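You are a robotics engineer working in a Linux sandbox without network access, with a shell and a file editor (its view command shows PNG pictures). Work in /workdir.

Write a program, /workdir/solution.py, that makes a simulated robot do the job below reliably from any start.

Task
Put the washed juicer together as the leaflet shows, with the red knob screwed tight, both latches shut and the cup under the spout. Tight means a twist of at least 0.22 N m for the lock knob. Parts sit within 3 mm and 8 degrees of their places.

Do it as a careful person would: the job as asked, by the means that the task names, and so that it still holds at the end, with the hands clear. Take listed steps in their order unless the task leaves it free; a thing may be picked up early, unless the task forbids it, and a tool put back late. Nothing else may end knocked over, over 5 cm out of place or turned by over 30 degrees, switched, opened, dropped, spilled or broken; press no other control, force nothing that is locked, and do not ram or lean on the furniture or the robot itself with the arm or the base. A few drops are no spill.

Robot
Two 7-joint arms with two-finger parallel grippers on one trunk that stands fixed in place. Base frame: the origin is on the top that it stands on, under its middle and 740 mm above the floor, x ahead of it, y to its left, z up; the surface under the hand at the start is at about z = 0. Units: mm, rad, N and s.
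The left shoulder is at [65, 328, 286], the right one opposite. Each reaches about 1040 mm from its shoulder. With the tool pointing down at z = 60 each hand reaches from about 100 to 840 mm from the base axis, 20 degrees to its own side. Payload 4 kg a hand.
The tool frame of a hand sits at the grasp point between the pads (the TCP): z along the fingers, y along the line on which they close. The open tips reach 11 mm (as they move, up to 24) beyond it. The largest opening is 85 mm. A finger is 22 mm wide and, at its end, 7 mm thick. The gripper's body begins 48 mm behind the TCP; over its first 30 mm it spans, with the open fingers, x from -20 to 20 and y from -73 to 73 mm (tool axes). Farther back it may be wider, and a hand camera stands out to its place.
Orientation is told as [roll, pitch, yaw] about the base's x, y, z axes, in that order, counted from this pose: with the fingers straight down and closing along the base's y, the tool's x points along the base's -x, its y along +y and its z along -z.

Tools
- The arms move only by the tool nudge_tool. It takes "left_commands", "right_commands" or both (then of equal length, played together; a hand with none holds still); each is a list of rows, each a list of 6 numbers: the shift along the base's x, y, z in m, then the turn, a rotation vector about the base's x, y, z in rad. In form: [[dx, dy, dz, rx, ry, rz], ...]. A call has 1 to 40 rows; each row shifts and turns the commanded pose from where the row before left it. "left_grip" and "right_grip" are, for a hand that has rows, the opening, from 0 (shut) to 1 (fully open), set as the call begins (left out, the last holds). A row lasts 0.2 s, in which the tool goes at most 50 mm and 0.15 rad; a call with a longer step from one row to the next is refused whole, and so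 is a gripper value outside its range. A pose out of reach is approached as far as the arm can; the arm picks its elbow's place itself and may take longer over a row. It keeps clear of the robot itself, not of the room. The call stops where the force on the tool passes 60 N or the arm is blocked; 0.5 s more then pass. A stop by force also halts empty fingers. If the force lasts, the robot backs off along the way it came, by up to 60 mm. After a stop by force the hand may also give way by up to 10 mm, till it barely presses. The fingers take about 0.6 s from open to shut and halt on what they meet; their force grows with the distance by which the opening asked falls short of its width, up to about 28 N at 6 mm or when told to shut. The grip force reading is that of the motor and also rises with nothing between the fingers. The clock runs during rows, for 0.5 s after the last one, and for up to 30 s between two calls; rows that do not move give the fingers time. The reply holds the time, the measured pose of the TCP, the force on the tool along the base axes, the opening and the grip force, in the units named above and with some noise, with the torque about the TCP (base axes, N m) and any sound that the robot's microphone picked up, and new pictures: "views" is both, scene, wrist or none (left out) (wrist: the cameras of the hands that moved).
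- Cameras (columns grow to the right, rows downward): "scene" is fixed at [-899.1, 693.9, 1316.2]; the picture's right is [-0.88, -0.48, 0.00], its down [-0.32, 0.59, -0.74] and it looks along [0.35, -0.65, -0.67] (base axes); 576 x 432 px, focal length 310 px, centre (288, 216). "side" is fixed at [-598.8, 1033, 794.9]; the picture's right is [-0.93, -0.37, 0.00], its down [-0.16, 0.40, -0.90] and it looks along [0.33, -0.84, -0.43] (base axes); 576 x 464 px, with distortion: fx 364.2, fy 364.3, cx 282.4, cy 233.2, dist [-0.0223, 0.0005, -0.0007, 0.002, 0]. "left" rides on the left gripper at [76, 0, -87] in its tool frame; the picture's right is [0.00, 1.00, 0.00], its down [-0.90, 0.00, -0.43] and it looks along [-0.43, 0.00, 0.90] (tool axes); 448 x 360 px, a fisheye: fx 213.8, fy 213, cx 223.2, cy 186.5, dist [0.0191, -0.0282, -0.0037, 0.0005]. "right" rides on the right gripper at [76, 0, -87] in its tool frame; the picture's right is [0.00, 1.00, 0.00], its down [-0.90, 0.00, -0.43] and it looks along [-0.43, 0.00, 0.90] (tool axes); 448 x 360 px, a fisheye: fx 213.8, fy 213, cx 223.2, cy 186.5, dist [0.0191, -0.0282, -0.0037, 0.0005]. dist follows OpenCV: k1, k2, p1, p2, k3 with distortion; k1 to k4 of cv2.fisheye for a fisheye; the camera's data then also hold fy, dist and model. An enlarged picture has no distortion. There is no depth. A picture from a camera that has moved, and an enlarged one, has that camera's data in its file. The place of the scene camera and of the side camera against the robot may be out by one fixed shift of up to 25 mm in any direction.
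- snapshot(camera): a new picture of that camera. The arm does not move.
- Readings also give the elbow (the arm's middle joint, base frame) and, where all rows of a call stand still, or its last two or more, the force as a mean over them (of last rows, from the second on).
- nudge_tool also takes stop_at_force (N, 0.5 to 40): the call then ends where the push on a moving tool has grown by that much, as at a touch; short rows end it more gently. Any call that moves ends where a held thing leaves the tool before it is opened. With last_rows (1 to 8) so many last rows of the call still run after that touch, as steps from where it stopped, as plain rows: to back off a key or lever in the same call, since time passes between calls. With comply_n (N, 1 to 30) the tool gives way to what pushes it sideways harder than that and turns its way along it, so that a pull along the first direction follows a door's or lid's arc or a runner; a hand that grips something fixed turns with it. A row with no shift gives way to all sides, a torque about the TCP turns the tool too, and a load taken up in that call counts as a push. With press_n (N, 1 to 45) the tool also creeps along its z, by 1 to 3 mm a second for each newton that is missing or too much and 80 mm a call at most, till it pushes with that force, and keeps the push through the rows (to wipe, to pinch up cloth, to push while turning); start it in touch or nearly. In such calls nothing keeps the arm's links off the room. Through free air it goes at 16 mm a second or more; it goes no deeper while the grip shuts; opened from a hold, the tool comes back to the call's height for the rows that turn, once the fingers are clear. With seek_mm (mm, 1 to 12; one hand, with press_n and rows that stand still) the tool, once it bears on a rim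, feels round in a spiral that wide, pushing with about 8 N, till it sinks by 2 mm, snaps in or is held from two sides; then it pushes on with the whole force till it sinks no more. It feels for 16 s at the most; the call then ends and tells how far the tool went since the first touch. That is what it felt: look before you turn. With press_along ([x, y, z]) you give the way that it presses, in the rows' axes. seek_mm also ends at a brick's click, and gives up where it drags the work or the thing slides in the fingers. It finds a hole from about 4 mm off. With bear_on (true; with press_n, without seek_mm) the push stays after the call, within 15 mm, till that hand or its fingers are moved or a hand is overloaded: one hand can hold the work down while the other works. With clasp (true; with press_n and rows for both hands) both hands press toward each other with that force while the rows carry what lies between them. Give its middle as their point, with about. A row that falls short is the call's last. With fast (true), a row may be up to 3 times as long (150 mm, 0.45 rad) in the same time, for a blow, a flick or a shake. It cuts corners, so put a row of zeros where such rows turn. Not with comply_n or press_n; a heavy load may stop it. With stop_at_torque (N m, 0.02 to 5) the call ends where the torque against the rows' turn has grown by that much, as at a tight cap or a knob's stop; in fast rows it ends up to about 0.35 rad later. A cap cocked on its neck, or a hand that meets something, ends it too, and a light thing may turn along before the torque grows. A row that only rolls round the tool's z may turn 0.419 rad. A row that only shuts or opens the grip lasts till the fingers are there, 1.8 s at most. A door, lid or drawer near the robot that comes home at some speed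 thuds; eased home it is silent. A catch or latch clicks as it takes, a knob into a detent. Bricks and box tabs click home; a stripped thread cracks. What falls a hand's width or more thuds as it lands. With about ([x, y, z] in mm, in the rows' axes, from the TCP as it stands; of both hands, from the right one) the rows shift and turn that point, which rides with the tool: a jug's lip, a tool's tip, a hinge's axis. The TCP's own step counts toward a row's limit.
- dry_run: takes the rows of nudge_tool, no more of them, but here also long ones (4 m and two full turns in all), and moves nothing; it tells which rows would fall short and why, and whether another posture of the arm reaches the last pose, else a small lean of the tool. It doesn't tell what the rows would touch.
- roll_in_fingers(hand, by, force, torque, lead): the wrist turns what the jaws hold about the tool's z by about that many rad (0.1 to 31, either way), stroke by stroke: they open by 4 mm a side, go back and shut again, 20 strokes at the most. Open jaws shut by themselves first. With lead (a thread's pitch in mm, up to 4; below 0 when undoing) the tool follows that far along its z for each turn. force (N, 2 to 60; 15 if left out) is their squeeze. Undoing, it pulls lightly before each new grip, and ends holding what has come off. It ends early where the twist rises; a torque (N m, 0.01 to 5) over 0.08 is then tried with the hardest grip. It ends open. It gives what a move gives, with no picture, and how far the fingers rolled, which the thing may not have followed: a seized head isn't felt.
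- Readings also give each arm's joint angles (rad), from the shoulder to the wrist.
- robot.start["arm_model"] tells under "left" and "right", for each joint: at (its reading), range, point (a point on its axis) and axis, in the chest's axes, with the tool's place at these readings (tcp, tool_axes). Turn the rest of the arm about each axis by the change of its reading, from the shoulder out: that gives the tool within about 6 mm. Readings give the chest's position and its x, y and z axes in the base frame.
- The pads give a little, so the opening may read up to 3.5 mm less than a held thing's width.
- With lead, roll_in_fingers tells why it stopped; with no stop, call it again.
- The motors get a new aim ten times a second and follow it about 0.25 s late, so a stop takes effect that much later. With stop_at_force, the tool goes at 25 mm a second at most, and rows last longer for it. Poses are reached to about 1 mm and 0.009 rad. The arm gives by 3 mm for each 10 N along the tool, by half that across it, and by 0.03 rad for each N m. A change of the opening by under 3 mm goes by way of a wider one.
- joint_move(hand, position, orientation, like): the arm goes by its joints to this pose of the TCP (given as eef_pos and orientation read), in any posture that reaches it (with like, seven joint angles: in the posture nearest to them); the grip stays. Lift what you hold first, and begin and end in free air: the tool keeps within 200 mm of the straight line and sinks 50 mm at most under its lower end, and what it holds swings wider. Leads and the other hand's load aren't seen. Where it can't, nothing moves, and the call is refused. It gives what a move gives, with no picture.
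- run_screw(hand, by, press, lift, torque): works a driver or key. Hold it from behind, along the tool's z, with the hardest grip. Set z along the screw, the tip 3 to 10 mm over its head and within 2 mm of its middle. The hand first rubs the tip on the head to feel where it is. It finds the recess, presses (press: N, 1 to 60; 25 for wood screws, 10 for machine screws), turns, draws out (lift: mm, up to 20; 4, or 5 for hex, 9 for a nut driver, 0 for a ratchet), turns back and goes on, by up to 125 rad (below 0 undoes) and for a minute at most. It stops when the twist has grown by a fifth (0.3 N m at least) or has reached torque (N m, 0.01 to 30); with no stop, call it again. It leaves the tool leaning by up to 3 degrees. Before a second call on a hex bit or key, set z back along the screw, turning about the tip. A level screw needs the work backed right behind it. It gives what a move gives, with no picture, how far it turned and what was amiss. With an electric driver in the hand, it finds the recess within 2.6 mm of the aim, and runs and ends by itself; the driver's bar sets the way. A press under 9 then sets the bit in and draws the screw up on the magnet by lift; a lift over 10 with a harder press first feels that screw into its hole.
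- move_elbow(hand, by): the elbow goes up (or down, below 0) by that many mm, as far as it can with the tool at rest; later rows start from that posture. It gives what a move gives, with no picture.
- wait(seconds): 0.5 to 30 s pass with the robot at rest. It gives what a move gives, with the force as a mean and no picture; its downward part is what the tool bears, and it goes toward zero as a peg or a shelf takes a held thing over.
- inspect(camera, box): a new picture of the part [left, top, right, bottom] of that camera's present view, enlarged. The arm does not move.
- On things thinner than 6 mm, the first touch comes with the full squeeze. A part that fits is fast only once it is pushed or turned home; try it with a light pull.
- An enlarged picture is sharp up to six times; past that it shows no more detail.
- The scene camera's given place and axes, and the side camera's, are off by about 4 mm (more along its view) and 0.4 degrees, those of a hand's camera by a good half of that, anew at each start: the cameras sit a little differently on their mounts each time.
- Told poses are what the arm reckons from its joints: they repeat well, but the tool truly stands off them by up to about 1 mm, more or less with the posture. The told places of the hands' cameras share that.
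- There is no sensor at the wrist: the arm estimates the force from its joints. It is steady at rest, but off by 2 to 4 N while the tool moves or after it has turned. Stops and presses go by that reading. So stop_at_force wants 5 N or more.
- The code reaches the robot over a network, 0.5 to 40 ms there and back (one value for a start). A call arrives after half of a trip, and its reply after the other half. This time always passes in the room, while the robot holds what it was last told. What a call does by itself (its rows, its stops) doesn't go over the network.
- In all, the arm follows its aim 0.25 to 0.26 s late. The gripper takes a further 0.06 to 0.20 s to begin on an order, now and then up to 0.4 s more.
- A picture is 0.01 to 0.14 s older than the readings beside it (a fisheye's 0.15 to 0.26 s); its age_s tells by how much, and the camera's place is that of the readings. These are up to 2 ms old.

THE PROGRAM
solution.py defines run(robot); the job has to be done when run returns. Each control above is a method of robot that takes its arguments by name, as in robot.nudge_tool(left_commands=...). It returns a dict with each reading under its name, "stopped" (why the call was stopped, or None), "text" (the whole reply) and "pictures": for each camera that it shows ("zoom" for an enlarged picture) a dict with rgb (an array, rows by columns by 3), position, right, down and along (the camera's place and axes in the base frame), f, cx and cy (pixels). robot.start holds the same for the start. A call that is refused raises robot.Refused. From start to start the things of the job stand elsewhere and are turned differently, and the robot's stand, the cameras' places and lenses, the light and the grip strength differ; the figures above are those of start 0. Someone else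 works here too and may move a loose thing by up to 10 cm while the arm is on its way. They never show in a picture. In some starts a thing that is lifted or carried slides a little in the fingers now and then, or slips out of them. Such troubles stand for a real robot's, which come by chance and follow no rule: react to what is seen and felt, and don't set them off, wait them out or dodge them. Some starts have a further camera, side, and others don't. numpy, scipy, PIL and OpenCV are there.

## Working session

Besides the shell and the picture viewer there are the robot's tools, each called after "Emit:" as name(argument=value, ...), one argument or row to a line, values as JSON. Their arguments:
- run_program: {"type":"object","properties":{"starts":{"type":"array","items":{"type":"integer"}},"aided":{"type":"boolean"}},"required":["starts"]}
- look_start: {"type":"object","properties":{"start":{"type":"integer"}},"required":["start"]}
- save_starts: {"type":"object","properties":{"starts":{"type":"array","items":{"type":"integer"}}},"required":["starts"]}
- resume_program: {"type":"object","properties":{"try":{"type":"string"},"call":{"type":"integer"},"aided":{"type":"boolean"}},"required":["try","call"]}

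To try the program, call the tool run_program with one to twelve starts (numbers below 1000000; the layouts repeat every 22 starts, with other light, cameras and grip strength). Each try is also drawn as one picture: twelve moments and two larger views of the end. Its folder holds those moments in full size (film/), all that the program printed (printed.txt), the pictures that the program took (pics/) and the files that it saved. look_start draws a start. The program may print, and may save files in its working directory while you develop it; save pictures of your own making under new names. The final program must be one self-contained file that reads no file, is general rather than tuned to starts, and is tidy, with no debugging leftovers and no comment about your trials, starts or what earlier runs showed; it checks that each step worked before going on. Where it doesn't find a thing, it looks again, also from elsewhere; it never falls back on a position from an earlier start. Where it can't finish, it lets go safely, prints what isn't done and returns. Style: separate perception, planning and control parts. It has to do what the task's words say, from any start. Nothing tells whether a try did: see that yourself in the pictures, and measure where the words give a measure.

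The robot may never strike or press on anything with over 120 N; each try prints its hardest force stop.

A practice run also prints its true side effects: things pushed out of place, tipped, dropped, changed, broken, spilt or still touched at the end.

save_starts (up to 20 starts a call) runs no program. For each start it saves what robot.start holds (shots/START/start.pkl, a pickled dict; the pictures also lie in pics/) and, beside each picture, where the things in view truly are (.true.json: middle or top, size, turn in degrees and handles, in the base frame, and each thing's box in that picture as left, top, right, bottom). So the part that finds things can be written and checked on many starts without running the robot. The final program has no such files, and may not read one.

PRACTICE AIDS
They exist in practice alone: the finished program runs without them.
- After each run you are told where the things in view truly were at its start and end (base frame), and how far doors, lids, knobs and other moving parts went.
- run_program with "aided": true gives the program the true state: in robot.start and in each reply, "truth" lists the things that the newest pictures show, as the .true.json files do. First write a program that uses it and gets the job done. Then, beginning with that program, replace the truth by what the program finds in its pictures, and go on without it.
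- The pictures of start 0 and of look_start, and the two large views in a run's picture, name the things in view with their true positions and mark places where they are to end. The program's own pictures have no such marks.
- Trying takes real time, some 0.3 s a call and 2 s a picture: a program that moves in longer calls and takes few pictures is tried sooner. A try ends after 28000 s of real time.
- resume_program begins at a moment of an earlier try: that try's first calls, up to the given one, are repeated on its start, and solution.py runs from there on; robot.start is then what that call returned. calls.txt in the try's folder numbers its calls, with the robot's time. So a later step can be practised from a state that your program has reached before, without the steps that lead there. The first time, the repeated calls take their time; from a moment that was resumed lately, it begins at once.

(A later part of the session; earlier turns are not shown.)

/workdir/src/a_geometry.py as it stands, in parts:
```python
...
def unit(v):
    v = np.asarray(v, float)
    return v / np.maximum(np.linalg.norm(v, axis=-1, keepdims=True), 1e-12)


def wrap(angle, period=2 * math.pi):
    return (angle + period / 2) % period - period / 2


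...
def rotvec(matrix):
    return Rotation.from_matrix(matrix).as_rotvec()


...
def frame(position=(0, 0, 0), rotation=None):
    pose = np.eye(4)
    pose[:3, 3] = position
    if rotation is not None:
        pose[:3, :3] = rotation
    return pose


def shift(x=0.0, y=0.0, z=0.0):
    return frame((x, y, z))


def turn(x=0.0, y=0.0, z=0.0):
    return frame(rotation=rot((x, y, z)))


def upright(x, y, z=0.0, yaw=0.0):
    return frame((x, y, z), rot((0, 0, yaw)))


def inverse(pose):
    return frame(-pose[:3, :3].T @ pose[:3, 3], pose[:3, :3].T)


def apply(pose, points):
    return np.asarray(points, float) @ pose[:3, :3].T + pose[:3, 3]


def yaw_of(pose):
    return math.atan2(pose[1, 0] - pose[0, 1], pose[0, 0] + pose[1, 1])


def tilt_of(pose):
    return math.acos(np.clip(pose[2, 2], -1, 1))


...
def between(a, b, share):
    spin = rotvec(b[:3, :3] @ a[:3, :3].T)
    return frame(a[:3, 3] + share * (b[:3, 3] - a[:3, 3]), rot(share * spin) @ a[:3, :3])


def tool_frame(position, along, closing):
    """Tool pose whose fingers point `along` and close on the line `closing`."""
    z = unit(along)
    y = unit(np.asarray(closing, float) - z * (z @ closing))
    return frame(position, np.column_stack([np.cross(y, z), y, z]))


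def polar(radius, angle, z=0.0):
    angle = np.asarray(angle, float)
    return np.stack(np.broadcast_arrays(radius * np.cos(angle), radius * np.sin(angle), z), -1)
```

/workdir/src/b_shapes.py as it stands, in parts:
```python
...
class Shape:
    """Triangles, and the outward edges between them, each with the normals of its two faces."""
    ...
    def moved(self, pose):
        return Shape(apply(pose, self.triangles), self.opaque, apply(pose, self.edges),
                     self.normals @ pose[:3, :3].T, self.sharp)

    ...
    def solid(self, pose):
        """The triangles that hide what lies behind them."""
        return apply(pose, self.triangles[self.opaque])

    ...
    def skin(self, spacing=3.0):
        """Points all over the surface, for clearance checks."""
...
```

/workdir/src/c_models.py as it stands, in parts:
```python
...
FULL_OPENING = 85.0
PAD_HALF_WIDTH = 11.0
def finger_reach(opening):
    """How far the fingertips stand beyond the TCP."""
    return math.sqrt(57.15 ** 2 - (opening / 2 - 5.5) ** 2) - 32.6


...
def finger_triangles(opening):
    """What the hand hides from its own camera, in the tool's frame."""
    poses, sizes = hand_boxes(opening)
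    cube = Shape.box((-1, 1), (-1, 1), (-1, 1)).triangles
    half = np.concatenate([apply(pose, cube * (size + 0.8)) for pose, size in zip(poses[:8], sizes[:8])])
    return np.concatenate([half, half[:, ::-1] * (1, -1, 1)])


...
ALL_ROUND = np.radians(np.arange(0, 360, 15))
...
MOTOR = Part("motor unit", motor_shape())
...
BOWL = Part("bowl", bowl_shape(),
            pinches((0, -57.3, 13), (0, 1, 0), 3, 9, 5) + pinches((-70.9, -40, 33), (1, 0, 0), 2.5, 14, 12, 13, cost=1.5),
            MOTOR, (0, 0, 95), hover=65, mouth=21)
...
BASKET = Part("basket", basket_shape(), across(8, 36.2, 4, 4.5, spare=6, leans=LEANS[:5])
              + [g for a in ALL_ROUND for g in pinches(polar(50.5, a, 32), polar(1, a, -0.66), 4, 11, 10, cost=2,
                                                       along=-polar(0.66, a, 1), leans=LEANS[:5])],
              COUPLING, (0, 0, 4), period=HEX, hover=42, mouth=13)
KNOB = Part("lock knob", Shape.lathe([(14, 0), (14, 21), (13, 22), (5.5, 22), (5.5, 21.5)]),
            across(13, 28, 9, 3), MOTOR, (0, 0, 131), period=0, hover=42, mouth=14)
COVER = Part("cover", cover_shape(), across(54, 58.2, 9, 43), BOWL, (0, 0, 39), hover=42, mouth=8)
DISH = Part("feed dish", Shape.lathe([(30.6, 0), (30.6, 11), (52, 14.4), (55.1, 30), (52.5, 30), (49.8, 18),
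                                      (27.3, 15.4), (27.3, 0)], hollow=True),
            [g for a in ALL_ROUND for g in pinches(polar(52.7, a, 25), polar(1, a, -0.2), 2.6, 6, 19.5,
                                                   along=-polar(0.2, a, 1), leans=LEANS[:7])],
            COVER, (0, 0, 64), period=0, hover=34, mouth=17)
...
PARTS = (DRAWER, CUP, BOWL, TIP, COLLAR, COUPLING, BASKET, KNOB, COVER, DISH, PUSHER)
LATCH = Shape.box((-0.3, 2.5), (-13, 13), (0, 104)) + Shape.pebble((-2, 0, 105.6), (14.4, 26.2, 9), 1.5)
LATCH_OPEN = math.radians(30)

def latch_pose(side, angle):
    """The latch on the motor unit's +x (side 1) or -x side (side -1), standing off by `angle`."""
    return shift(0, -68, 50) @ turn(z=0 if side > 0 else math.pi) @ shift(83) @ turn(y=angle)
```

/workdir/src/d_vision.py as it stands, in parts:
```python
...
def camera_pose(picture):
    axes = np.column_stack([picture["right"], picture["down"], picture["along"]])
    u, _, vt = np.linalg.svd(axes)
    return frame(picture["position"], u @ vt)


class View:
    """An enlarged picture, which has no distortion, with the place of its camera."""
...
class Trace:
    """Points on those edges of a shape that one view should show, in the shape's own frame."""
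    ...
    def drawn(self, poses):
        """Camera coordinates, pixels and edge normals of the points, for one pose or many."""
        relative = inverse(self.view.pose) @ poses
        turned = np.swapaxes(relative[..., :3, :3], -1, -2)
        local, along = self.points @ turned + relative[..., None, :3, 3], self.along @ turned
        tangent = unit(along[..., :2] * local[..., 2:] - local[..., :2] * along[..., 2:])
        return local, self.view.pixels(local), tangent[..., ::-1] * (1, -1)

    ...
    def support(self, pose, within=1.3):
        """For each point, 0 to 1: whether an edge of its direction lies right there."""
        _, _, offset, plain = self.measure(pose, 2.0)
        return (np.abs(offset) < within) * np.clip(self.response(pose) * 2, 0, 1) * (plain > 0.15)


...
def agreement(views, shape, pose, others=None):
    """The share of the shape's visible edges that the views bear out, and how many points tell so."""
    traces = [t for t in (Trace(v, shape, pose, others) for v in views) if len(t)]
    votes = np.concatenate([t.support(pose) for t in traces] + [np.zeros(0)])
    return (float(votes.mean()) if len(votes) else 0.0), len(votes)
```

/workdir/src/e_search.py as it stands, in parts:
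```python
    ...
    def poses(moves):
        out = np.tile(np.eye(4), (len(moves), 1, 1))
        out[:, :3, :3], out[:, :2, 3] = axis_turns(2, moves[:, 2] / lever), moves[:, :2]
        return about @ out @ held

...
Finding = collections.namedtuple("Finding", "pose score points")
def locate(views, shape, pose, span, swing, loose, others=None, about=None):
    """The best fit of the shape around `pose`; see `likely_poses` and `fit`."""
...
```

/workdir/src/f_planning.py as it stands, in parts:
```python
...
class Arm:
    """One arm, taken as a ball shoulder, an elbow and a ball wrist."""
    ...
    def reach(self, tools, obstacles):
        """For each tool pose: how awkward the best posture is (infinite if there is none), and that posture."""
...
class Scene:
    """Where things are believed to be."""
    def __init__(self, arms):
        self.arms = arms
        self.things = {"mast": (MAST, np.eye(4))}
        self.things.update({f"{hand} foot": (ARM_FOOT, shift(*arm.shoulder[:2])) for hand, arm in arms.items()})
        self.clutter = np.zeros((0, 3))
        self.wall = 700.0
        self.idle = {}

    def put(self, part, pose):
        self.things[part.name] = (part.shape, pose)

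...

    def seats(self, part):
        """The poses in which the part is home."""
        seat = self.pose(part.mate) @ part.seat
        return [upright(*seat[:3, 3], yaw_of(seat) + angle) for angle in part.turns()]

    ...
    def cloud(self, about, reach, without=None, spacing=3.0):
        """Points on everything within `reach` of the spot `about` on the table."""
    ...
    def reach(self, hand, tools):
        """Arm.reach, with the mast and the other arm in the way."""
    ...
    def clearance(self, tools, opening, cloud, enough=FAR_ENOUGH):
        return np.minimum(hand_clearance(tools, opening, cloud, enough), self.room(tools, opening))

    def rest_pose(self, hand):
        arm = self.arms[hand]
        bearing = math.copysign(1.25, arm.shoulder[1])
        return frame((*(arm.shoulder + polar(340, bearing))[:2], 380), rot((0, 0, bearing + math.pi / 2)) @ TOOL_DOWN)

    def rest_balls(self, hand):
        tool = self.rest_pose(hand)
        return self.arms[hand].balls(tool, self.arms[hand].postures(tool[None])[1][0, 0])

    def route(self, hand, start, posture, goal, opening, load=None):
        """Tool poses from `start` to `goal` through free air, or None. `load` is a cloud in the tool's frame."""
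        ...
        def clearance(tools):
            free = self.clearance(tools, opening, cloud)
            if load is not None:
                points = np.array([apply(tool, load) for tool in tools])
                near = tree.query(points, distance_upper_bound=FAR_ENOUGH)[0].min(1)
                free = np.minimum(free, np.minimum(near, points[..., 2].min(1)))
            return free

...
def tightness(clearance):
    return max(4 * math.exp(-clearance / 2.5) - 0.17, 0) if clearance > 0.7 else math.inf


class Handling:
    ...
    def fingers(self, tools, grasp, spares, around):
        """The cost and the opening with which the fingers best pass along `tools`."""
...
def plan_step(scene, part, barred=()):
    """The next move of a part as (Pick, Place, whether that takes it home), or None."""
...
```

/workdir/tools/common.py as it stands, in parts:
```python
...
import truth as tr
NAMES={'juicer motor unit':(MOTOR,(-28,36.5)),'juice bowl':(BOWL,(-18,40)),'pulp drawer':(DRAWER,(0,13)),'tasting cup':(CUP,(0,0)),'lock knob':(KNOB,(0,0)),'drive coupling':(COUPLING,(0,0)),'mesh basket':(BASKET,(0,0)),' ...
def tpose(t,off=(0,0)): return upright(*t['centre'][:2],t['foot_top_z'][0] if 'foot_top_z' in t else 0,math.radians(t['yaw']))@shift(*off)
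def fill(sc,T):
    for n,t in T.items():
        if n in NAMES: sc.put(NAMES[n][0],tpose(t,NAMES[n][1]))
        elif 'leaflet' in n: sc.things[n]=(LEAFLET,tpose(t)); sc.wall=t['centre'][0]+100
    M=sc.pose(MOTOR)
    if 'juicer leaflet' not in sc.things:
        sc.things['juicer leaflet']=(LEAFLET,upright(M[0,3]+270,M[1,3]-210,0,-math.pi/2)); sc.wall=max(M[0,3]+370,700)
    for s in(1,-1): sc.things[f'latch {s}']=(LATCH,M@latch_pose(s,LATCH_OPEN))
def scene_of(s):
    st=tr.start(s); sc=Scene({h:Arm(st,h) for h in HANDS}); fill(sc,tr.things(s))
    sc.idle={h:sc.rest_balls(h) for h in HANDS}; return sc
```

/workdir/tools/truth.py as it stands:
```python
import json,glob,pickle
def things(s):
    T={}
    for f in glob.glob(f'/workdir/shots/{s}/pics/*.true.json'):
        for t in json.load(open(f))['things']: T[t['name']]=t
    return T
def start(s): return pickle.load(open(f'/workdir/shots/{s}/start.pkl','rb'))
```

```bash
cd /workdir; cat > src/g_control.py <<'E'
from f_planning import *

# ======================================================================================
# Control, part 1: one hand
# ======================================================================================

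ROWS_PER_CALL = 40
STILL = [0.0] * 6
Load = collections.namedtuple("Load", "part pose grasp")


class Mishap(Exception):
    """Something did not go as planned."""


def rows_along(poses, step, spin):
    """Rows through the poses, of up to `step` mm and `spin` rad each, that start and end gently."""
    marks = np.cumsum([0] + [max(distance / step, angle / spin, 1e-9) for distance, angle in map(gap, poses, poses[1:])])
    shares = np.ones(1) if marks[-1] <= 1 else np.r_[0.5, np.ones(math.ceil(marks[-1]) - 1), 0.5]
    places = np.interp(np.cumsum(shares) / shares.sum() * marks[-1], marks, np.arange(len(poses)))
    index = np.minimum(places.astype(int), len(poses) - 2)
    stops = [poses[0]] + [between(poses[k], poses[k + 1], place - k) for k, place in zip(index, places)]
    return [[*map(float, (b[:3, 3] - a[:3, 3]) / 1000), *map(float, rotvec(b[:3, :3] @ a[:3, :3].T))]
            for a, b in zip(stops, stops[1:])]


class Hand:
    """One arm with its gripper and its camera."""

    def __init__(self, robot, name):
        self.robot, self.name = robot, name
        self.load = None
        self.mount, self.calibrated = np.eye(4), False
        self.read(robot.start)
        self.lens = robot.start["pictures"][name]
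        self.camera = inverse(self.tool) @ camera_pose(self.lens)

    def read(self, reply):
        own = {key[len(self.name) + 1:]: value for key, value in reply.items() if key.startswith(self.name + "_")}
        self.tool = frame(own["eef_pos"], Rotation.from_euler("xyz", own["orientation"]).as_matrix() @ TOOL_DOWN)
        self.posture, self.elbow = np.array(own["joint angles"]), np.array(own["elbow"])
        self.width, self.force, self.torque = own["width"], np.array(own["contact_force"]), np.array(own["ft_torque"])
        self.stopped, self.text = reply.get("stopped"), reply.get("text", "")

    def nudge(self, rows, opening=None, **options):
        if opening is not None:
            options[f"{self.name}_grip"] = float(np.clip(opening / FULL_OPENING, 0, 1))
        self.read(self.robot.nudge_tool(**{f"{self.name}_commands": rows}, **options))

    def grip(self, opening):
        self.nudge([STILL], opening)

    def follow(self, poses, step=42.0, spin=0.135, opening=None, **options):
        """Runs through the poses; tells whether nothing stopped the hand."""
        rows = rows_along([self.tool, *poses], step, spin)
        for k in range(0, len(rows), ROWS_PER_CALL):
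            self.nudge(rows[k:k + ROWS_PER_CALL], None if k else opening, **options)
            if self.stopped:
                return False
        return True

    def go(self, pose, step=25.0, within=0.45, **options):
        """Moves straight to the pose and corrects what is left over."""
        for _ in range(3):
            distance, angle = gap(self.tool, pose)
            if distance < within and angle < within / 60:
                break
            if not self.follow([pose], step, 0.11, **options):
                raise Mishap(f"the {self.name} hand was stopped: {self.stopped}")
        if gap(self.tool, pose)[0] > 4:
            raise Mishap(f"the {self.name} hand falls short of its aim")

    def reaches(self, poses):
        rows = rows_along([self.tool, *poses], 130, 0.4)[:ROWS_PER_CALL]
        return "fall short" not in self.robot.dry_run(**{f"{self.name}_commands": rows})["text"]

    def swing(self, pose, posture=None):
        """Moves by the joints; tells whether the arm got there."""
        orientation = Rotation.from_matrix(pose[:3, :3] @ TOOL_DOWN).as_euler("xyz")
        like = {} if posture is None else {"like": posture.tolist()}
        try:
            self.read(self.robot.joint_move(hand=self.name, position=pose[:3, 3].tolist(), orientation=orientation.tolist(), **like))
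        except self.robot.Refused:
            return False
        return gap(self.tool, pose)[0] < 10

    def press(self, direction, force, rows=5, **options):
        self.nudge([STILL] * rows, press_n=force, press_along=unit(direction).tolist(), **options)

    def picture(self, box):
        """That part of the camera's picture, enlarged."""
        blockers = apply(self.tool, finger_triangles(round(min(self.width, FULL_OPENING))))
        return View(self.robot.inspect(camera=self.name, box=box)["pictures"]["zoom"], self.mount, blockers)

    def look(self, point, radius):
        """A view of all within `radius` of the point, or None if that lies outside the picture."""
        centre = apply(inverse(self.tool @ self.camera @ self.mount), point)
        sideways = unit(np.cross(centre, (0, 1, 0)))
        rim = centre + polar(radius, ALL_ROUND)[:, :2] @ [sideways, np.cross(unit(centre), sideways)]
        off_axis = np.arccos(unit(rim)[:, 2])
        bent = off_axis * np.polyval([*self.lens["dist"][::-1], 1], off_axis ** 2)
        pixels = unit(rim[:, :2]) * bent[:, None] * (self.lens["f"], self.lens["fy"]) + (self.lens["cx"], self.lens["cy"])
        size = np.array(self.lens["rgb"].shape[1::-1])
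        low, high = np.clip(pixels.min(0), (25, 8), size - 25), np.clip(pixels.max(0), (25, 8), size - 25)
        return self.picture(np.r_[low, high].round().astype(int).tolist()) if (high - low > 15).all() else None
E
cat > src/h_job.py <<'E'
from g_control import *

# ======================================================================================
# Control, part 2: the job
# ======================================================================================

ON_TABLE = (5, 5, 0.7, 0.004, 0.004, 0.1)
IN_FINGERS = (2.5, 2.5, 0.6, 0.02, 0.03, 0.08)
SEATED = (1.5, 1.5, 2.0, 0.02, 0.02, 0.05)


def note(*words):
    pass


def level(pose):
    return upright(*pose[:2, 3], 0, yaw_of(pose))


class Job:
    def __init__(self, robot):
        self.robot = robot
        self.hands = {name: Hand(robot, name) for name in HANDS}
        self.scene = Scene({name: Arm(robot.start, name) for name in HANDS})
        self.scene.idle = {name: self.scene.rest_balls(name) for name in HANDS}
        self.busy = None

    # ---- moving about

    def use(self, name):
        """Gives the table over to one hand."""
        hand = self.hands[name]
        if self.busy not in (None, hand):
            self.park(self.busy)
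        self.busy = hand
        if not hand.calibrated:
            self.calibrate(hand)
        return hand

    def park(self, hand):
        self.travel(hand, self.scene.rest_pose(hand.name))

    def travel(self, hand, goal, opening=None):
        """Takes the hand, with what it holds, to the goal through free air."""
        load = None if hand.load is None else apply(hand.load.pose, hand.load.part.shape.skin(8.0))
        way = self.scene.route(hand.name, hand.tool, hand.posture, goal, max(opening or 0, hand.width), load)
        if way is not None and not hand.reaches(way[1:]):
            note("restoring posture")
            self.settle_posture(hand)
            way = way if hand.reaches(way[1:]) else None
        if way is None:
            note("NO WAY; swinging")
            high = [shift(z=max(0, 330 - pose[2, 3])) @ pose for pose in (hand.tool, goal)]
            hand.follow(high[:1], 30, opening=opening)
            cost, posture = self.scene.reach(hand.name, high[1])
            if not hand.swing(high[1], posture[0]):
                raise Mishap(f"the {hand.name} hand finds no way")
            hand.follow([goal], 30)
        elif not hand.follow(way[1:], *((42, 0.135) if load is None else (32, 0.11)), opening=opening):
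            raise Mishap(f"the {hand.name} hand was stopped: {hand.stopped}")
        hand.go(goal, within=2.0)

    def settle_posture(self, hand):
        cost, posture = self.scene.reach(hand.name, hand.tool)
        if np.isfinite(cost[0]) and 0.1 < np.abs(posture[0] - hand.posture).max() < 2.0:
            hand.swing(hand.tool, posture[0])

    # ---- measuring

    def calibrate(self, hand):
        """Finds how the camera truly sits on the hand, from views of one thing with the wrist turned."""
        scene = self.scene
        for part in (MOTOR, BOWL, COVER, DISH, BASKET):
            pose = scene.pose(part)
            if pose is None or part.name in scene.assembly[1:]:
                continue
            shape, top = (scene.assembly_shape(), scene.assembly_height()) if part is MOTOR else (part.shape, part.height)
            spot = apply(pose, (0, part.middle[1] / 2, 0))
            tools = np.array([frame((*spot[:2], max(top + 90, 230)), rot((0, 0, a)) @ TOOL_DOWN) for a in ALL_ROUND])
            cost, angles = scene.reach(hand.name, tools)
            cost[scene.clearance(tools, FULL_OPENING, scene.cloud(spot, 250, spacing=8.0)) < 15] = np.inf
            if np.isfinite(cost).sum() < 12:
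                continue
            views, sign = [], math.copysign(1, hand.posture[6])
            for roll in (2.1 * sign, 0, -2.1 * sign):
                self.travel(hand, tools[np.argmin(np.abs(angles[:, 6] - roll) + 1e3 * np.isinf(cost))], FULL_OPENING)
                hand.nudge([STILL])
                views += [hand.look(apply(pose, part.middle), part.radius + 10), hand.look(apply(pose, (0, 0, top - 20)), 80)]
            others = scene.solids(spot, scene.assembly if part is MOTOR else [part.name])
            pose = locate(views[2:3], shape, pose, 15, 0.1, ON_TABLE, others).pose
            pose = fit(views, shape, level(pose), (5, 5, 0.3, 0.002, 0.002, 0.05), others, (20, 14, 9, 5, 3, 2, 1.5),
                       mount_loose=(3, 3, 3, 0.006, 0.006, 0.006))
            score = agreement(views, shape, pose, others)[0]
            note("calibrated", hand.name, part.name, score, hand.mount[:3, 3], rotvec(hand.mount[:3, :3]))
            self.update(part, level(pose))
            hand.calibrated = True
            return

    def update(self, part, pose):
        if part is MOTOR:
            self.scene.move_assembly(pose)
        else:
            self.scene.put(part, pose)

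    def obstacles(self, hand, spot, without):
        """What may hide things around the spot, the hand's load included."""
        solids = self.scene.solids(spot, without)
        return solids if hand.load is None else np.concatenate([solids, hand.load.part.shape.solid(hand.tool @ hand.load.pose)])

    def sight(self, hand, part, span):
        """Measures a part that stands on the table."""
        pose = level(self.scene.pose(part))
        view = hand.look(apply(pose, part.middle), part.radius + span)
        swing = 0.02 * span if part.period else 0
        found = locate([view], part.shape, pose, span, swing, np.multiply(ON_TABLE, (1, 1, 1, 1, 1, bool(part.period))),
                       self.obstacles(hand, pose[:3, 3], [part.name]))
        note("sight", part, found)
        if found.score < 0.3:
            raise Mishap(f"the {part.name} is not where it was")
        self.scene.put(part, level(found.pose))
        return upright(*found.pose[:3, 3], yaw_of(found.pose))

    def sight_assembly(self, hand, part, point, radius):
        """Measures the juicer as built so far, and then the part's mate in a closer view of the point."""
        scene = self.scene
        motor = level(scene.pose(MOTOR))
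        views = [hand.look(apply(motor, (10, -40, 100)), 150), hand.look(point, radius)]
        others = self.obstacles(hand, motor[:3, 3], scene.assembly)
        found = locate(views, scene.assembly_shape(), motor, 8, 0.04, (4, 4, 0.7, 0.003, 0.003, 0.03), others)
        note("assembly", MOTOR, found)
        if found.score < 0.3:
            raise Mishap("the juicer is not where it was")
        scene.move_assembly(found.pose)
        mate = part.mate
        others = self.obstacles(hand, motor[:3, 3], [mate.name])
        pose = fit(views, mate.shape, scene.pose(mate), (0.8, 0.8, 0.4, 0.002, 0.002, 0.03), others, (3, 2, 1.5))
        note("mate", mate, Finding(pose, *agreement(views, mate.shape, pose, others)))
        self.update(mate, pose)

    def sight_load(self, hand):
        """Measures how the part sits in the fingers."""
        part, held, grasp = hand.load
        pose = hand.tool @ held
        view = hand.look(apply(pose, part.middle), part.radius + 8)
        found = locate([view], part.shape, pose, 5, 0.1, IN_FINGERS, about=hand.tool @ turn(x=math.pi / 2))
        note("load", part, found)
        note("   slid", (grasp.tool @ inverse(hand.tool) @ found.pose)[:3, 3], rotvec((inverse(hand.tool) @ found.pose @ grasp.tool)[:3, :3]),
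             (inverse(hand.tool) @ found.pose @ grasp.tool)[:3, 3], hand.width)
        if found.score < 0.3:
            raise Mishap(f"the {part.name} is not in the fingers")
        hand.load = Load(part, inverse(hand.tool) @ found.pose, grasp)

    # ---- handling

    def take(self, part, pick):
        hand, grasp = self.use(pick.hand), part.grasps[pick.grasp]
        self.travel(hand, shift(*pick.lift) @ self.scene.pose(part) @ grasp.tool, pick.opening)
        tool = self.sight(hand, part, 14) @ grasp.tool
        near = shift(*0.4 * pick.lift)
        if not hand.reaches([near @ tool, tool]):
            self.settle_posture(hand)
        hand.go(near @ tool, within=1.5)
        tool = self.sight(hand, part, 6) @ grasp.tool
        hand.go(near @ tool, within=1.0)
        hand.go(tool, 5, 0.8, stop_at_force=10)
        hand.grip(0)
        note("shut", hand.width, grasp.width)
        if abs(hand.width - grasp.width + 1.5) > 4:
            raise Mishap(f"the fingers missed the {part.name}")
        self.scene.take(part)
        hand.load = Load(part, inverse(grasp.tool), grasp)
        hand.follow([shift(*pick.lift) @ tool], 18)
        self.sight_load(hand)
        return hand

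    def held_at(self, hand, pose):
        """The tool's pose that puts its load at `pose`."""
        return pose @ inverse(hand.load.pose)

    def let_go(self, hand, opening):
        part, held, _ = hand.load
        self.scene.put(part, hand.tool @ held)
        hand.load = None
        hand.grip(opening)
        hand.follow([shift(z=25) @ hand.tool], 10)
        hand.follow([shift(z=45) @ hand.tool], 25)

    def set_down(self, hand, place):
        part = hand.load.part
        self.travel(hand, self.held_at(hand, shift(*place.lead[0]) @ place.target))
        self.sight_load(hand)
        hand.go(self.held_at(hand, shift(z=8) @ place.target), within=1.5)
        hand.follow([self.held_at(hand, shift(z=-1.5) @ place.target)], 2, stop_at_force=7)
        self.let_go(hand, place.opening)
        self.sight(hand, part, 8)

    def aim(self, hand, place):
        """Lines the load up above its seat; gives the seat."""
        part, seat = hand.load.part, place.target
        for _ in range(3):
            self.sight_load(hand)
            self.sight_assembly(hand, part, seat[:3, 3] + UP * min(part.height, part.mouth), min(part.radius + 25, 90))
            held = hand.tool @ hand.load.pose
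            seat = min(self.scene.seats(part), key=lambda option: gap(option, held)[1])
            if not part.period:
                seat = upright(*seat[:3, 3], yaw_of(held))
            above = self.held_at(hand, shift(*place.lead[0]) @ seat)
            distance, angle = gap(hand.tool, above)
            note("aim", distance, angle)
            if distance < 4 and angle < 0.05:
                break
            hand.go(above, within=1.0)
        return seat

    def bring_home(self, hand, place):
        part = hand.load.part
        self.travel(hand, self.held_at(hand, shift(*place.lead[0]) @ place.target))
        seat = self.aim(hand, place)
        tool = self.held_at(hand, seat)
        inward = -unit(place.lead[-1] * ((1, 1, 0) if len(place.lead) > 1 else 1))
        if not hand.reaches([shift(*offset) @ tool for offset in place.lead] + [tool]):
            self.settle_posture(hand)
        if len(place.lead) > 1:
            hand.go(shift(*place.lead[0]) @ tool, within=1.0)
            hand.go(shift(*place.lead[1]) @ tool, 5, stop_at_force=12)
            hand.follow([shift(*(inward * 2 + UP * place.lead[1, 2])) @ tool], 3, stop_at_force=10)
        else:
            hand.go(shift(z=part.mouth + 4) @ tool)
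            hand.follow([shift(z=-2) @ tool], 2, stop_at_force=9)
        note("in", part, Finding(hand.tool @ hand.load.pose, 0, 0), hand.tool[:3, 3] - tool[:3, 3], hand.force, hand.stopped)
        hand.press(inward, 12 if part is not KNOB else 5)
        note("pressed", part, Finding(hand.tool @ hand.load.pose, 0, 0), hand.tool[:3, 3] - tool[:3, 3], hand.force, hand.stopped)
        if part is KNOB:
            self.screw(hand)
        self.let_go(hand, place.opening)
        self.scene.put(part, seat)
        self.check(hand, part)
        self.scene.assembly.append(part.name)

    def screw(self, hand):
        for _ in range(4):
            hand.read(self.robot.roll_in_fingers(hand=hand.name, by=31, force=15, torque=0.3, lead=1.25))
            note("rolled", hand.text, hand.tool[:3, 3])
            if "twist" in hand.text:
                break

    def check(self, hand, part):
        seat = self.scene.pose(part)
        view = hand.look(apply(seat, part.middle), part.radius + 10)
        others = self.obstacles(hand, seat[:3, 3], [part.name])
        found = locate([view], part.shape, seat, 4, 0.05 * bool(part.period), SEATED, others)
        note("check", part, found, (inverse(seat) @ found.pose)[:3, 3])

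    def assemble(self, part):
        for _ in range(3):
            plan = plan_step(self.scene, part)
            if plan is None:
                raise Mishap(f"there is no way to handle the {part.name}")
            pick, place, home = plan
            note("plan", part.name, pick, part.grasps[pick.grasp].tool[:3, 2], part.grasps[pick.grasp].width, place.lead, place.opening, home)
            hand = self.take(part, pick)
            if home:
                return self.bring_home(hand, place)
            self.set_down(hand, place)

    def shut_latch(self, side):
        scene = self.scene
        name, tools = plan_latch(scene, side)
        hand = self.use(name)
        self.travel(hand, shift(z=60) @ tools[0], 0)
        before = scene.pose(MOTOR)
        self.sight_assembly(hand, DISH, apply(before, (0, 0, 180)), 70)
        tools = scene.pose(MOTOR) @ inverse(before) @ tools
        hand.go(tools[0], 5, 1.0, stop_at_force=10)
        hand.follow(tools[1:], 3, stop_at_force=25)
        note("latch", side, (inverse(tools[-1]) @ hand.tool)[:3, 3], hand.force, hand.text[-200:])
        outward = side * scene.pose(MOTOR)[:3, 0]
        hand.follow([shift(*12 * outward) @ hand.tool], 6)
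        hand.follow([shift(z=60) @ hand.tool], 25)
        scene.put_latch(side, 0.0)
        hand.look(apply(scene.pose(MOTOR), (83 * side, -68, 140)), 70)
        note("latched")

    def work(self):
        for part in PARTS:
            if part is DISH:
                for side in (1, -1):
                    self.shut_latch(side)
            self.assemble(part)
        self.park(self.busy)
E
python3 - <<'E'
p='/workdir/src/f_planning.py'; s=open(p).read()
s=s.replace('''        self.idle = {}
''','''        self.idle = {}
        self.assembly = [MOTOR.name]
''')
s=s.replace('''    def seats(self, part):''','''    def put_latch(self, side, angle):
        name = f"latch {side}"
        self.things[name] = (LATCH, self.pose(MOTOR) @ latch_pose(side, angle))
        self.assembly += [name] * (name not in self.assembly)

    def assembly_shape(self):
        """The juicer as built so far, in the motor unit's frame."""
        back = inverse(self.pose(MOTOR))
        return functools.reduce(Shape.__add__, (shape.moved(back @ pose) for shape, pose in map(self.things.get, self.assembly)))

    def assembly_height(self):
        return self.assembly_shape().triangles[..., 2].max()

    def move_assembly(self, motor):
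        change = motor @ inverse(self.pose(MOTOR))
        for name in self.assembly:
            shape, pose = self.things[name]
            self.things[name] = (shape, frame((change @ pose)[:3, 3], rot(rotvec((change @ pose)[:3, :3]))))

    def solids(self, about, without):
        """The triangles of the things around a spot, but for those named."""
        return np.concatenate([shape.solid(pose) for name, (shape, pose) in self.things.items()
                               if name not in without and np.linalg.norm(pose[:2, 3] - about[:2]) < 330] + [np.zeros((0, 3, 3))])

    def seats(self, part):''')
s+='''

def plan_latch(scene, side):
    """The hand and the poses of its shut fingers that push a latch home from outside."""
    motor, options = scene.pose(MOTOR), []
    outward, lengthwise = side * motor[:3, 0], motor[:3, 1]
    heads = np.array([apply(motor @ latch_pose(side, angle), LATCH_HEAD) for angle in np.linspace(LATCH_OPEN, -0.02, 8)])
    heads = np.vstack([heads[0] + 9 * outward, heads])
    around = scene.cloud(heads[0], 330, without=f"latch {side}")
    for flip, lean, sway in itertools.product((1, -1), np.radians([0, 12, -12, 25]), np.radians([0, 15, -15, 30, -30])):
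        axes = rot(sway * outward) @ rot(lean * side * lengthwise) @ tool_frame((0, 0, 0), -UP, flip * lengthwise)[:3, :3]
        offset = axes @ (math.copysign(PAD_HALF_WIDTH, axes[:, 0] @ outward), 0, 13 - finger_reach(0))
        tools = np.array([frame(head + offset, axes) for head in heads])
        way = np.concatenate([[shift(z=60) @ tools[0]], tools[::4], [shift(z=60) @ tools[-1]]])
        fixed = tightness(scene.clearance(way, 0, around).min() - 2) + (lean / 0.4) ** 2 + (sway / 0.4) ** 2
        options += [(fixed + scene.reach(hand, way)[0].mean(), hand, tools) for hand in HANDS]
    cost, hand, tools = min(options, key=lambda option: option[0])
    return (hand, tools) if np.isfinite(cost) else None
'''
open(p,'w').write(s)
p='/workdir/src/c_models.py'; s=open(p).read()
s=s.replace("LATCH_OPEN = ","LATCH_HEAD = (5.2, 0, 109)\nLATCH_OPEN = ")
open(p,'w').write(s)
p='/workdir/tools/common.py'; s=open(p).read()
s=s.replace("sc.things[f'latch {s}']=(LATCH,M@latch_pose(s,LATCH_OPEN))","sc.put_latch(s,LATCH_OPEN)")
open(p,'w').write(s)
E
python3 - <<'E'
import pickle
S=pickle.load(open('/workdir/runs/008_start9/shots.pkl','rb'))
for s in S[:10:2]: print(s['tag'],s.get('widths'))
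st=pickle.load(open('/workdir/shots/0/start.pkl','rb')); print({k:v for k,v in st['pictures']['left'].items() if k!='rgb'}); print(list(st))
E
```

```text
grip 1 {'left': 85.1, 'right': 85.1}
grip 0.7 {'left': 85.1, 'right': 59.2}
grip 0.4 {'left': 85.1, 'right': 34.6}
grip 0.15 {'left': 85.1, 'right': 13.1}
grip 0 {'left': 85.1, 'right': 0.0}
{'position': array([284.4, 287. , 475.9]), 'right': array([0.0014, 1.    , 0.0012]), 'down': array([ 0.902 , -0.0019,  0.4316]), 'along': array([ 4.316e-01,  5.000e-04, -9.021e-01]), 'f': 213.8, 'cx': 223.2, 'cy': 186.5, 'fy': 213.0, 'dist': array([ 0.0191, -0.0282, -0.0037,  0.0005]), 'model': 'fisheye', 'age_s': 0.191}
['stopped', 'text', 'clock', 'left_eef_pos', 'left_orientation', 'left_contact_force', 'left_ft_torque', 'left_width', 'left_grip_force', 'left_joint angles', 'left_elbow', 'right_eef_pos', 'right_orientation', 'right_contact_force', 'right_ft_torque', 'right_width', 'right_grip_force', 'right_joint angles', 'right_elbow', 'chest position', 'chest axes', 'pictures', 'arm_model']
```

```bash
cd /workdir; cat > tools/build.py <<'E'
"""python3 tools/build.py [hook file]  -> solution.py"""
import sys,glob,re
out=[]
for f in sorted(glob.glob('/workdir/src/[a-z]_*.py')):
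    s=re.sub(r'^from [a-z]_\w+ import \*\n','',open(f).read(),flags=re.M).strip('\n'); out.append(s)
s='\n\n\n'.join(out)+'\n'
if len(sys.argv)>1:
    s="import os\nos.environ['OMP_NUM_THREADS']=os.environ['OPENBLAS_NUM_THREADS']='1'\n"+s
    for h in sys.argv[1:]: s+='\n\n'+open(f'/workdir/tools/{h}.py').read()
else:
    s=re.sub(r'^def note\(.*\n    pass\n\n\n','',s,flags=re.M)
    s=re.sub(r'^ *note\(.*\n','',s,flags=re.M)
open('/workdir/solution.py','w').write(s); compile(s,'solution.py','exec'); print(len(s.splitlines()),'lines')
E
cat > tools/hooks.py <<'E'
# ---- dev hooks
import sys, time, pickle, json, glob, traceback, re, resource
cv2.setNumThreads(1)
np.set_printoptions(precision=2, suppress=True, linewidth=200)
NAMES={'juicer motor unit':(MOTOR,(-28,36.5)),'juice bowl':(BOWL,(-18,40)),'pulp drawer':(DRAWER,(0,13)),'tasting cup':(CUP,(0,0)),'lock knob':(KNOB,(0,0)),'drive coupling':(COUPLING,(0,0)),'mesh basket':(BASKET,(0,0)),'food pusher':(PUSHER,(0,0)),'seal collar':(COLLAR,(0,0)),'feed dish':(DISH,(0,0)),'spout tip':(TIP,(0,0)),'juicer cover':(COVER,(0,40))}
TRUE_NAME={p.name:(n,o) for n,(p,o) in NAMES.items()}
class DEV: truth={}; log=None; calls=0; clock=0; n=0; job=None
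class Proxy:
    def __init__(s,r): s._r=r; s.start=r.start; s.Refused=r.Refused; s._see(r.start)
    def _see(s,r):
        for t in r.get('truth',[]): DEV.truth[t['name']]=dict(t,call=DEV.calls)
        DEV.clock=r.get('clock',DEV.clock)
    def __getattr__(s,n):
        def f(**k):
            a={x:(f'{len(v)}rows sum{np.round(np.sum(v,0)*[1e3,1e3,1e3,1,1,1],2).tolist()}' if x.endswith('commands') else np.round(v,2).tolist() if not isinstance(v,str) else v) for x,v in k.items()}
            try: r=getattr(s._r,n)(**k)
            except s.Refused as e:
                DEV.calls+=1; DEV.log.write(f'      . {DEV.calls} {n} {a} REFUSED {e}\n'); raise
            DEV.calls+=1; s._see(r)
            h=k.get('hand') or ('left' if 'left_commands' in k else 'right')
            extra={x:v for x,v in r.items() if x not in('text','pictures','truth','clock') and not x.startswith(('left_','right_','chest')) and v is not None}
            rd='' if h+'_eef_pos' not in r else f"p{np.array(r[h+'_eef_pos'])} F{np.array(r[h+'_contact_force'])} T{np.array(r[h+'_ft_torque'])} w{r[h+'_width']} q{np.array(r[h+'_joint angles'])}"
            if n=='inspect': extra=''
            DEV.log.write(f'      . {DEV.calls} t{DEV.clock} {n} {a} {rd} {extra}\n'); DEV.log.flush()
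            return r
        return f
def true_err(part,pose):
    n,off=TRUE_NAME[part.name]; t=DEV.truth.get(n)
    if t is None: return ''
    c=apply(pose,(-off[0],-off[1],t['size'][2]/2)); y=wrap(yaw_of(pose)-math.radians(t['yaw']),part.period) if part.period else 0
    return f"err{c-t['centre']} yaw{math.degrees(y):.1f} tilt{math.degrees(tilt_of(pose)):.1f}/{t['tilt']} age{DEV.calls-t['call']}"
def note(*w):
    out=[]; part=None
    for x in w:
        if isinstance(x,Part): part=x; out.append(x.name)
        elif isinstance(x,Finding): out.append(f"#{DEV.n} at{x.pose[:3,3]} s{x.score:.2f} n{x.points} {true_err(part,x.pose) if part else ''}")
        elif isinstance(x,float): out.append(f'{x:.3f}')
        else: out.append(str(x).replace('\n',' '))
    DEV.log.write(f'[{DEV.calls} t{DEV.clock:.0f} c{time.process_time():.0f}] '+' '.join(out)+'\n'); DEV.log.flush()
def overlay(v,shape,pose,others):
    im=v.rgb.copy(); t=Trace(v,shape,pose,others)
    if len(t):
        for p,s in zip(t.drawn(pose)[1],t.support(pose)): im[int(round(p[1])),int(round(p[0]))]=(0,255,255) if s>.5 else (255,0,255)
    return im
def pack(v): return dict(png=cv2.imencode('.png',v.rgb)[1],f=v.f,cx=v.centre[0],cy=v.centre[1],told=v.told,mount=v.mount.copy(),blockers=v.blockers.astype(np.float32))
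_locate=locate
def locate(views,shape,pose,span,swing,loose,others=None,about=None):
    r=_locate(views,shape,pose,span,swing,loose,others,about); DEV.n+=1
    os.makedirs('fits',exist_ok=True)
    name=[p.name for p in PARTS+(MOTOR,) if p.shape is shape]
    pickle.dump(dict(views=[pack(v) for v in views],shape=name[0] if name else vars(shape),pose=pose,span=span,swing=swing,loose=loose,others=None if others is None else others.astype(np.float32),about=about,result=tuple(r),truth=DEV.truth,
        caller=sys._getframe(1).f_code.co_name,things={n:p for n,(s,p) in DEV.job.scene.things.items()},tools={n:(h.tool,h.width) for n,h in DEV.job.hands.items()}),open(f'fits/{DEV.n:03d}.pkl','wb'))
    for k,v in enumerate(views): cv2.imwrite(f'fits/{DEV.n:03d}{"abcdefgh"[k%8]}.png',overlay(v,shape,r.pose,others)[...,::-1])
    return r
def tpose(t,off=(0,0)): return upright(*t['centre'][:2],0,math.radians(t['yaw']))@shift(*off)
def saved_truth(s):
    T={}
    for f in glob.glob(f'/workdir/shots/{s}/pics/*.true.json'):
        for t in json.load(open(f))['things']: T[t['name']]=t
    return T
def start_number(): return int(os.getcwd().split('start')[-1].split('_')[0])
def truth_survey(job):
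    sc=job.scene; T=saved_truth(start_number()%22); rng=np.random.default_rng(start_number())
    for n,t in T.items():
        if n in NAMES: sc.put(NAMES[n][0],tpose(t,NAMES[n][1])@upright(*rng.normal(0,2,2),0,rng.normal(0,.02)))
        elif 'leaflet' in n: sc.things[n]=(LEAFLET,tpose(t)); sc.wall=t['centre'][0]+100
    M=sc.pose(MOTOR)
    if 'juicer leaflet' not in sc.things:
        sc.things['juicer leaflet']=(LEAFLET,upright(M[0,3]+250,M[1,3]-210,0,-math.pi/2)); sc.wall=max(M[0,3]+340,700)
    for s in(1,-1): sc.put_latch(s,LATCH_OPEN)
    for n,h in job.hands.items():
        r=sc.rest_pose(n); h.swing(r,sc.reach(n,r)[1][0])
def dev_run(robot,body):
    DEV.log=open('log.txt','w'); robot=Proxy(robot); t0=time.time()
    try:
        DEV.job=job=Job(robot); body(job)
    except Exception as e:
        DEV.log.write(traceback.format_exc()); print('EXC',repr(e)[:150])
    print(f'clock {DEV.clock:.0f} real {time.time()-t0:.0f} cpu {time.process_time():.0f} mem {resource.getrusage(0).ru_maxrss>>10}')
E
cat > tools/x1.py <<'E'
def run(robot):
    def body(job):
        truth_survey(job); job.work()
    dev_run(robot,body)
E
python3 tools/build.py hooks x1; export OMP_NUM_THREADS=1 OPENBLAS_NUM_THREADS=1; cd tools; timeout 100 python3 p3.py "[14]"; python3 - <<'E'
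from common import *
for s in (14,19,3,12):
    sc=scene_of(s)
    for p in (BOWL,CUP,TIP,COVER): sc.put(p,sc.seats(p)[0])
    for side in(1,-1):
        h,t=plan_latch(sc,side); print(s,side,h,np.round(apply(inverse(sc.pose(MOTOR)),t[[0,1,-1],:3,3]),1).tolist(),np.round(t[0,:3,2],2))
E
```

```text
1682 lines
14 draw r20 run25 | 11
14 1 left [[159.4, -68.0, 155.1], [150.4, -68.0, 155.1], [94.4, -68.0, 172.4]] [ 0.   -0.21 -0.98]
14 -1 left [[-159.4, -68.0, 155.1], [-150.4, -68.0, 155.1], [-94.4, -68.0, 172.4]] [-0.    0.21 -0.98]
19 1 right [[159.4, -68.0, 155.1], [150.4, -68.0, 155.1], [94.4, -68.0, 172.4]] [-0.02 -0.21 -0.98]
19 -1 left [[-159.4, -68.0, 155.1], [-150.4, -68.0, 155.1], [-94.4, -68.0, 172.4]] [ 0.02  0.21 -0.98]
3 1 right [[159.4, -68.0, 155.1], [150.4, -68.0, 155.1], [94.4, -68.0, 172.4]] [ 0.    0.21 -0.98]
3 -1 right [[-159.4, -68.0, 155.1], [-150.4, -68.0, 155.1], [-94.4, -68.0, 172.4]] [-0.   -0.21 -0.98]
12 1 left [[159.4, -68.0, 155.1], [150.4, -68.0, 155.1], [94.4, -68.0, 172.4]] [-0.21  0.   -0.98]
12 -1 right [[-159.4, -68.0, 155.1], [-150.4, -68.0, 155.1], [-94.4, -68.0, 172.4]] [ 0.21 -0.   -0.98]
```

```bash
cd /workdir; sed -i 's/way = np.concatenate(\[\[shift(z=60) @ tools\[0\]\], tools\[::4\], \[shift(z=60) @ tools\[-1\]\]\])/way = np.concatenate([[shift(z=60) @ tools[0]], tools[::3], [shift(z=60) @ tools[-1]]])/' src/f_planning.py; python3 tools/build.py hooks x1
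```

```text
1682 lines
```

Emit:
run_program(
  starts=[14,19],
  aided=true,
)

```text
start 14: the program ran to its end; ended at 695 s after 371 calls; force stops 0; side effects: none; picture: runs/011_start14/film.png
truly, at the start (base frame, mm): juicer motor unit middle [379.0, -217.0, 72.0], turned -89.0 degrees; pulp drawer middle [83.0, -533.0, 39.0], turned 57.0 degrees; juice bowl middle [350.0, -475.0, 23.0], turned -87.0 degrees; seal collar middle [122.0, 121.0, 8.0], turned -79.0 degrees; drive coupling middle [90.0, -56.0, 8.0], turned 88.0 degrees; mesh basket middle [584.0, -4.0, 19.0], turned -108.0 degrees; juicer cover middle [401.0, 207.0, 40.0], turned -73.0 degrees; feed dish middle [359.0, 4.0, 15.0], turned -94.0 degrees; food pusher middle [217.0, 286.0, 43.0], turned 88.0 degrees; spout tip middle [248.0, 71.0, 13.0], turned 1.0 degrees; tasting cup middle [195.0, -140.0, 40.0], turned -83.0 degrees; lock knob middle [212.0, -347.0, 11.0], turned -69.0 degrees; left lid latch middle [345.0, -74.0, 106.0], turned to 30.0 degrees (shut 0.0, open 30.0); right lid latch middle [349.0, -307.0, 106.0], turned to 30.0 degrees (shut 0.0, open 30.0); juicer leaflet middle [647.0, -328.0, 133.0], turned -90.0 degrees
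truly, at the end (base frame, mm): juicer motor unit middle [378.0, -217.0, 72.0], turned -89.0 degrees; pulp drawer middle [289.0, -190.0, 49.0], turned -89.0 degrees; juice bowl middle [375.0, -207.0, 118.0], turned -89.0 degrees; seal collar middle [414.0, -189.0, 106.0], turned -164.0 degrees; drive coupling middle [415.0, -189.0, 122.0], turned -149.0 degrees; mesh basket middle [415.0, -189.0, 137.0], turned -148.0 degrees; juicer cover middle [375.0, -189.0, 174.0], turned -89.0 degrees; feed dish middle [415.0, -188.0, 213.0], turned -120.0 degrees; food pusher middle [415.0, -188.0, 205.0], turned 30.0 degrees; spout tip middle [417.0, -296.0, 114.0], turned -88.0 degrees; tasting cup middle [414.0, -303.0, 50.0], turned -73.0 degrees; lock knob middle [415.0, -189.0, 141.0], turned -58.0 degrees; thumb nut middle [195.0, 653.0, 8.0], turned -90.0 degrees; thumb nut middle [195.0, 597.0, 8.0], turned -90.0 degrees; bridge bar middle [195.0, 743.0, 8.0], turned 0.0 degrees; thumb nut middle [195.0, 541.0, 8.0], turned -90.0 degrees
truly, parts that move: left lid latch turns from 0 (shut) to 30 (open) degrees: 30 at the start, -0 to 30 on the way, 0 at the end; right lid latch turns from 0 (shut) to 30 (open) degrees: 30 at the start, -0 to 30 on the way, 0 at the end
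clock 695 real 1227 cpu 80 mem 142

start 19: the program ran to its end; ended at 112 s after 89 calls; force stops 0; side effects: none; picture: runs/011_start19/film.png
truly, at the start (base frame, mm): juicer motor unit middle [340.0, -330.0, 72.0], turned -96.0 degrees; pulp drawer middle [167.0, -619.0, 39.0], turned 137.0 degrees; juice bowl middle [371.0, -591.0, 23.0], turned -96.0 degrees; seal collar middle [78.0, -111.0, 8.0], turned 128.0 degrees; drive coupling middle [123.0, -215.0, 8.0], turned 1.0 degrees; mesh basket middle [581.0, -138.0, 19.0], turned 164.0 degrees; juicer cover middle [449.0, 126.0, 40.0], turned -83.0 degrees; feed dish middle [341.0, -106.0, 15.0], turned -132.0 degrees; food pusher middle [164.0, 22.0, 43.0], turned -66.0 degrees; spout tip middle [67.0, 115.0, 13.0], turned 144.0 degrees; tasting cup middle [128.0, -453.0, 40.0], turned 1.0 degrees; lock knob middle [515.0, -421.0, 11.0], turned -122.0 degrees; right lid latch middle [300.0, -415.0, 106.0], turned to 30.0 degrees (shut 0.0, open 30.0); left lid latch middle [322.0, -183.0, 106.0], turned to 30.0 degrees (shut 0.0, open 30.0); juicer leaflet middle [647.0, -450.0, 133.0], turned -90.0 degrees
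truly, at the end (base frame, mm): juicer motor unit middle [340.0, -330.0, 72.0], turned -96.0 degrees; pulp drawer middle [254.0, -293.0, 49.0], turned -95.0 degrees; juice bowl middle [370.0, -592.0, 23.0], turned -96.0 degrees; seal collar middle [78.0, -111.0, 8.0], turned 128.0 degrees; drive coupling middle [123.0, -215.0, 8.0], turned 1.0 degrees; mesh basket middle [581.0, -138.0, 19.0], turned 164.0 degrees; juicer cover middle [449.0, 126.0, 40.0], turned -83.0 degrees; feed dish middle [341.0, -106.0, 15.0], turned -132.0 degrees; food pusher middle [164.0, 22.0, 43.0], turned -66.0 degrees; spout tip middle [67.0, 115.0, 13.0], turned 144.0 degrees; tasting cup middle [368.0, -420.0, 48.0], turned -6.0 degrees; lock knob middle [515.0, -421.0, 11.0], turned -122.0 degrees; right lid latch middle [300.0, -415.0, 106.0], turned to 30.0 degrees (shut 0.0, open 30.0); juicer leaflet middle [647.0, -450.0, 133.0], turned -90.0 degrees; bridge bar middle [195.0, 643.0, 8.0], turned 0.0 degrees; thumb nut middle [195.0, 553.0, 8.0], turned -90.0 degrees
truly, parts that move: right lid latch turns from 0 (shut) to 30 (open) degrees: 30 at the start, 30 to 30 on the way, 30 at the end; left lid latch turns from 0 (shut) to 30 (open) degrees: 30 at the start, 30 to 30 on the way, 30 at the end
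EXC Mishap('the bowl is not in the fingers')
clock 112 real 202 cpu 17 mem 140
```

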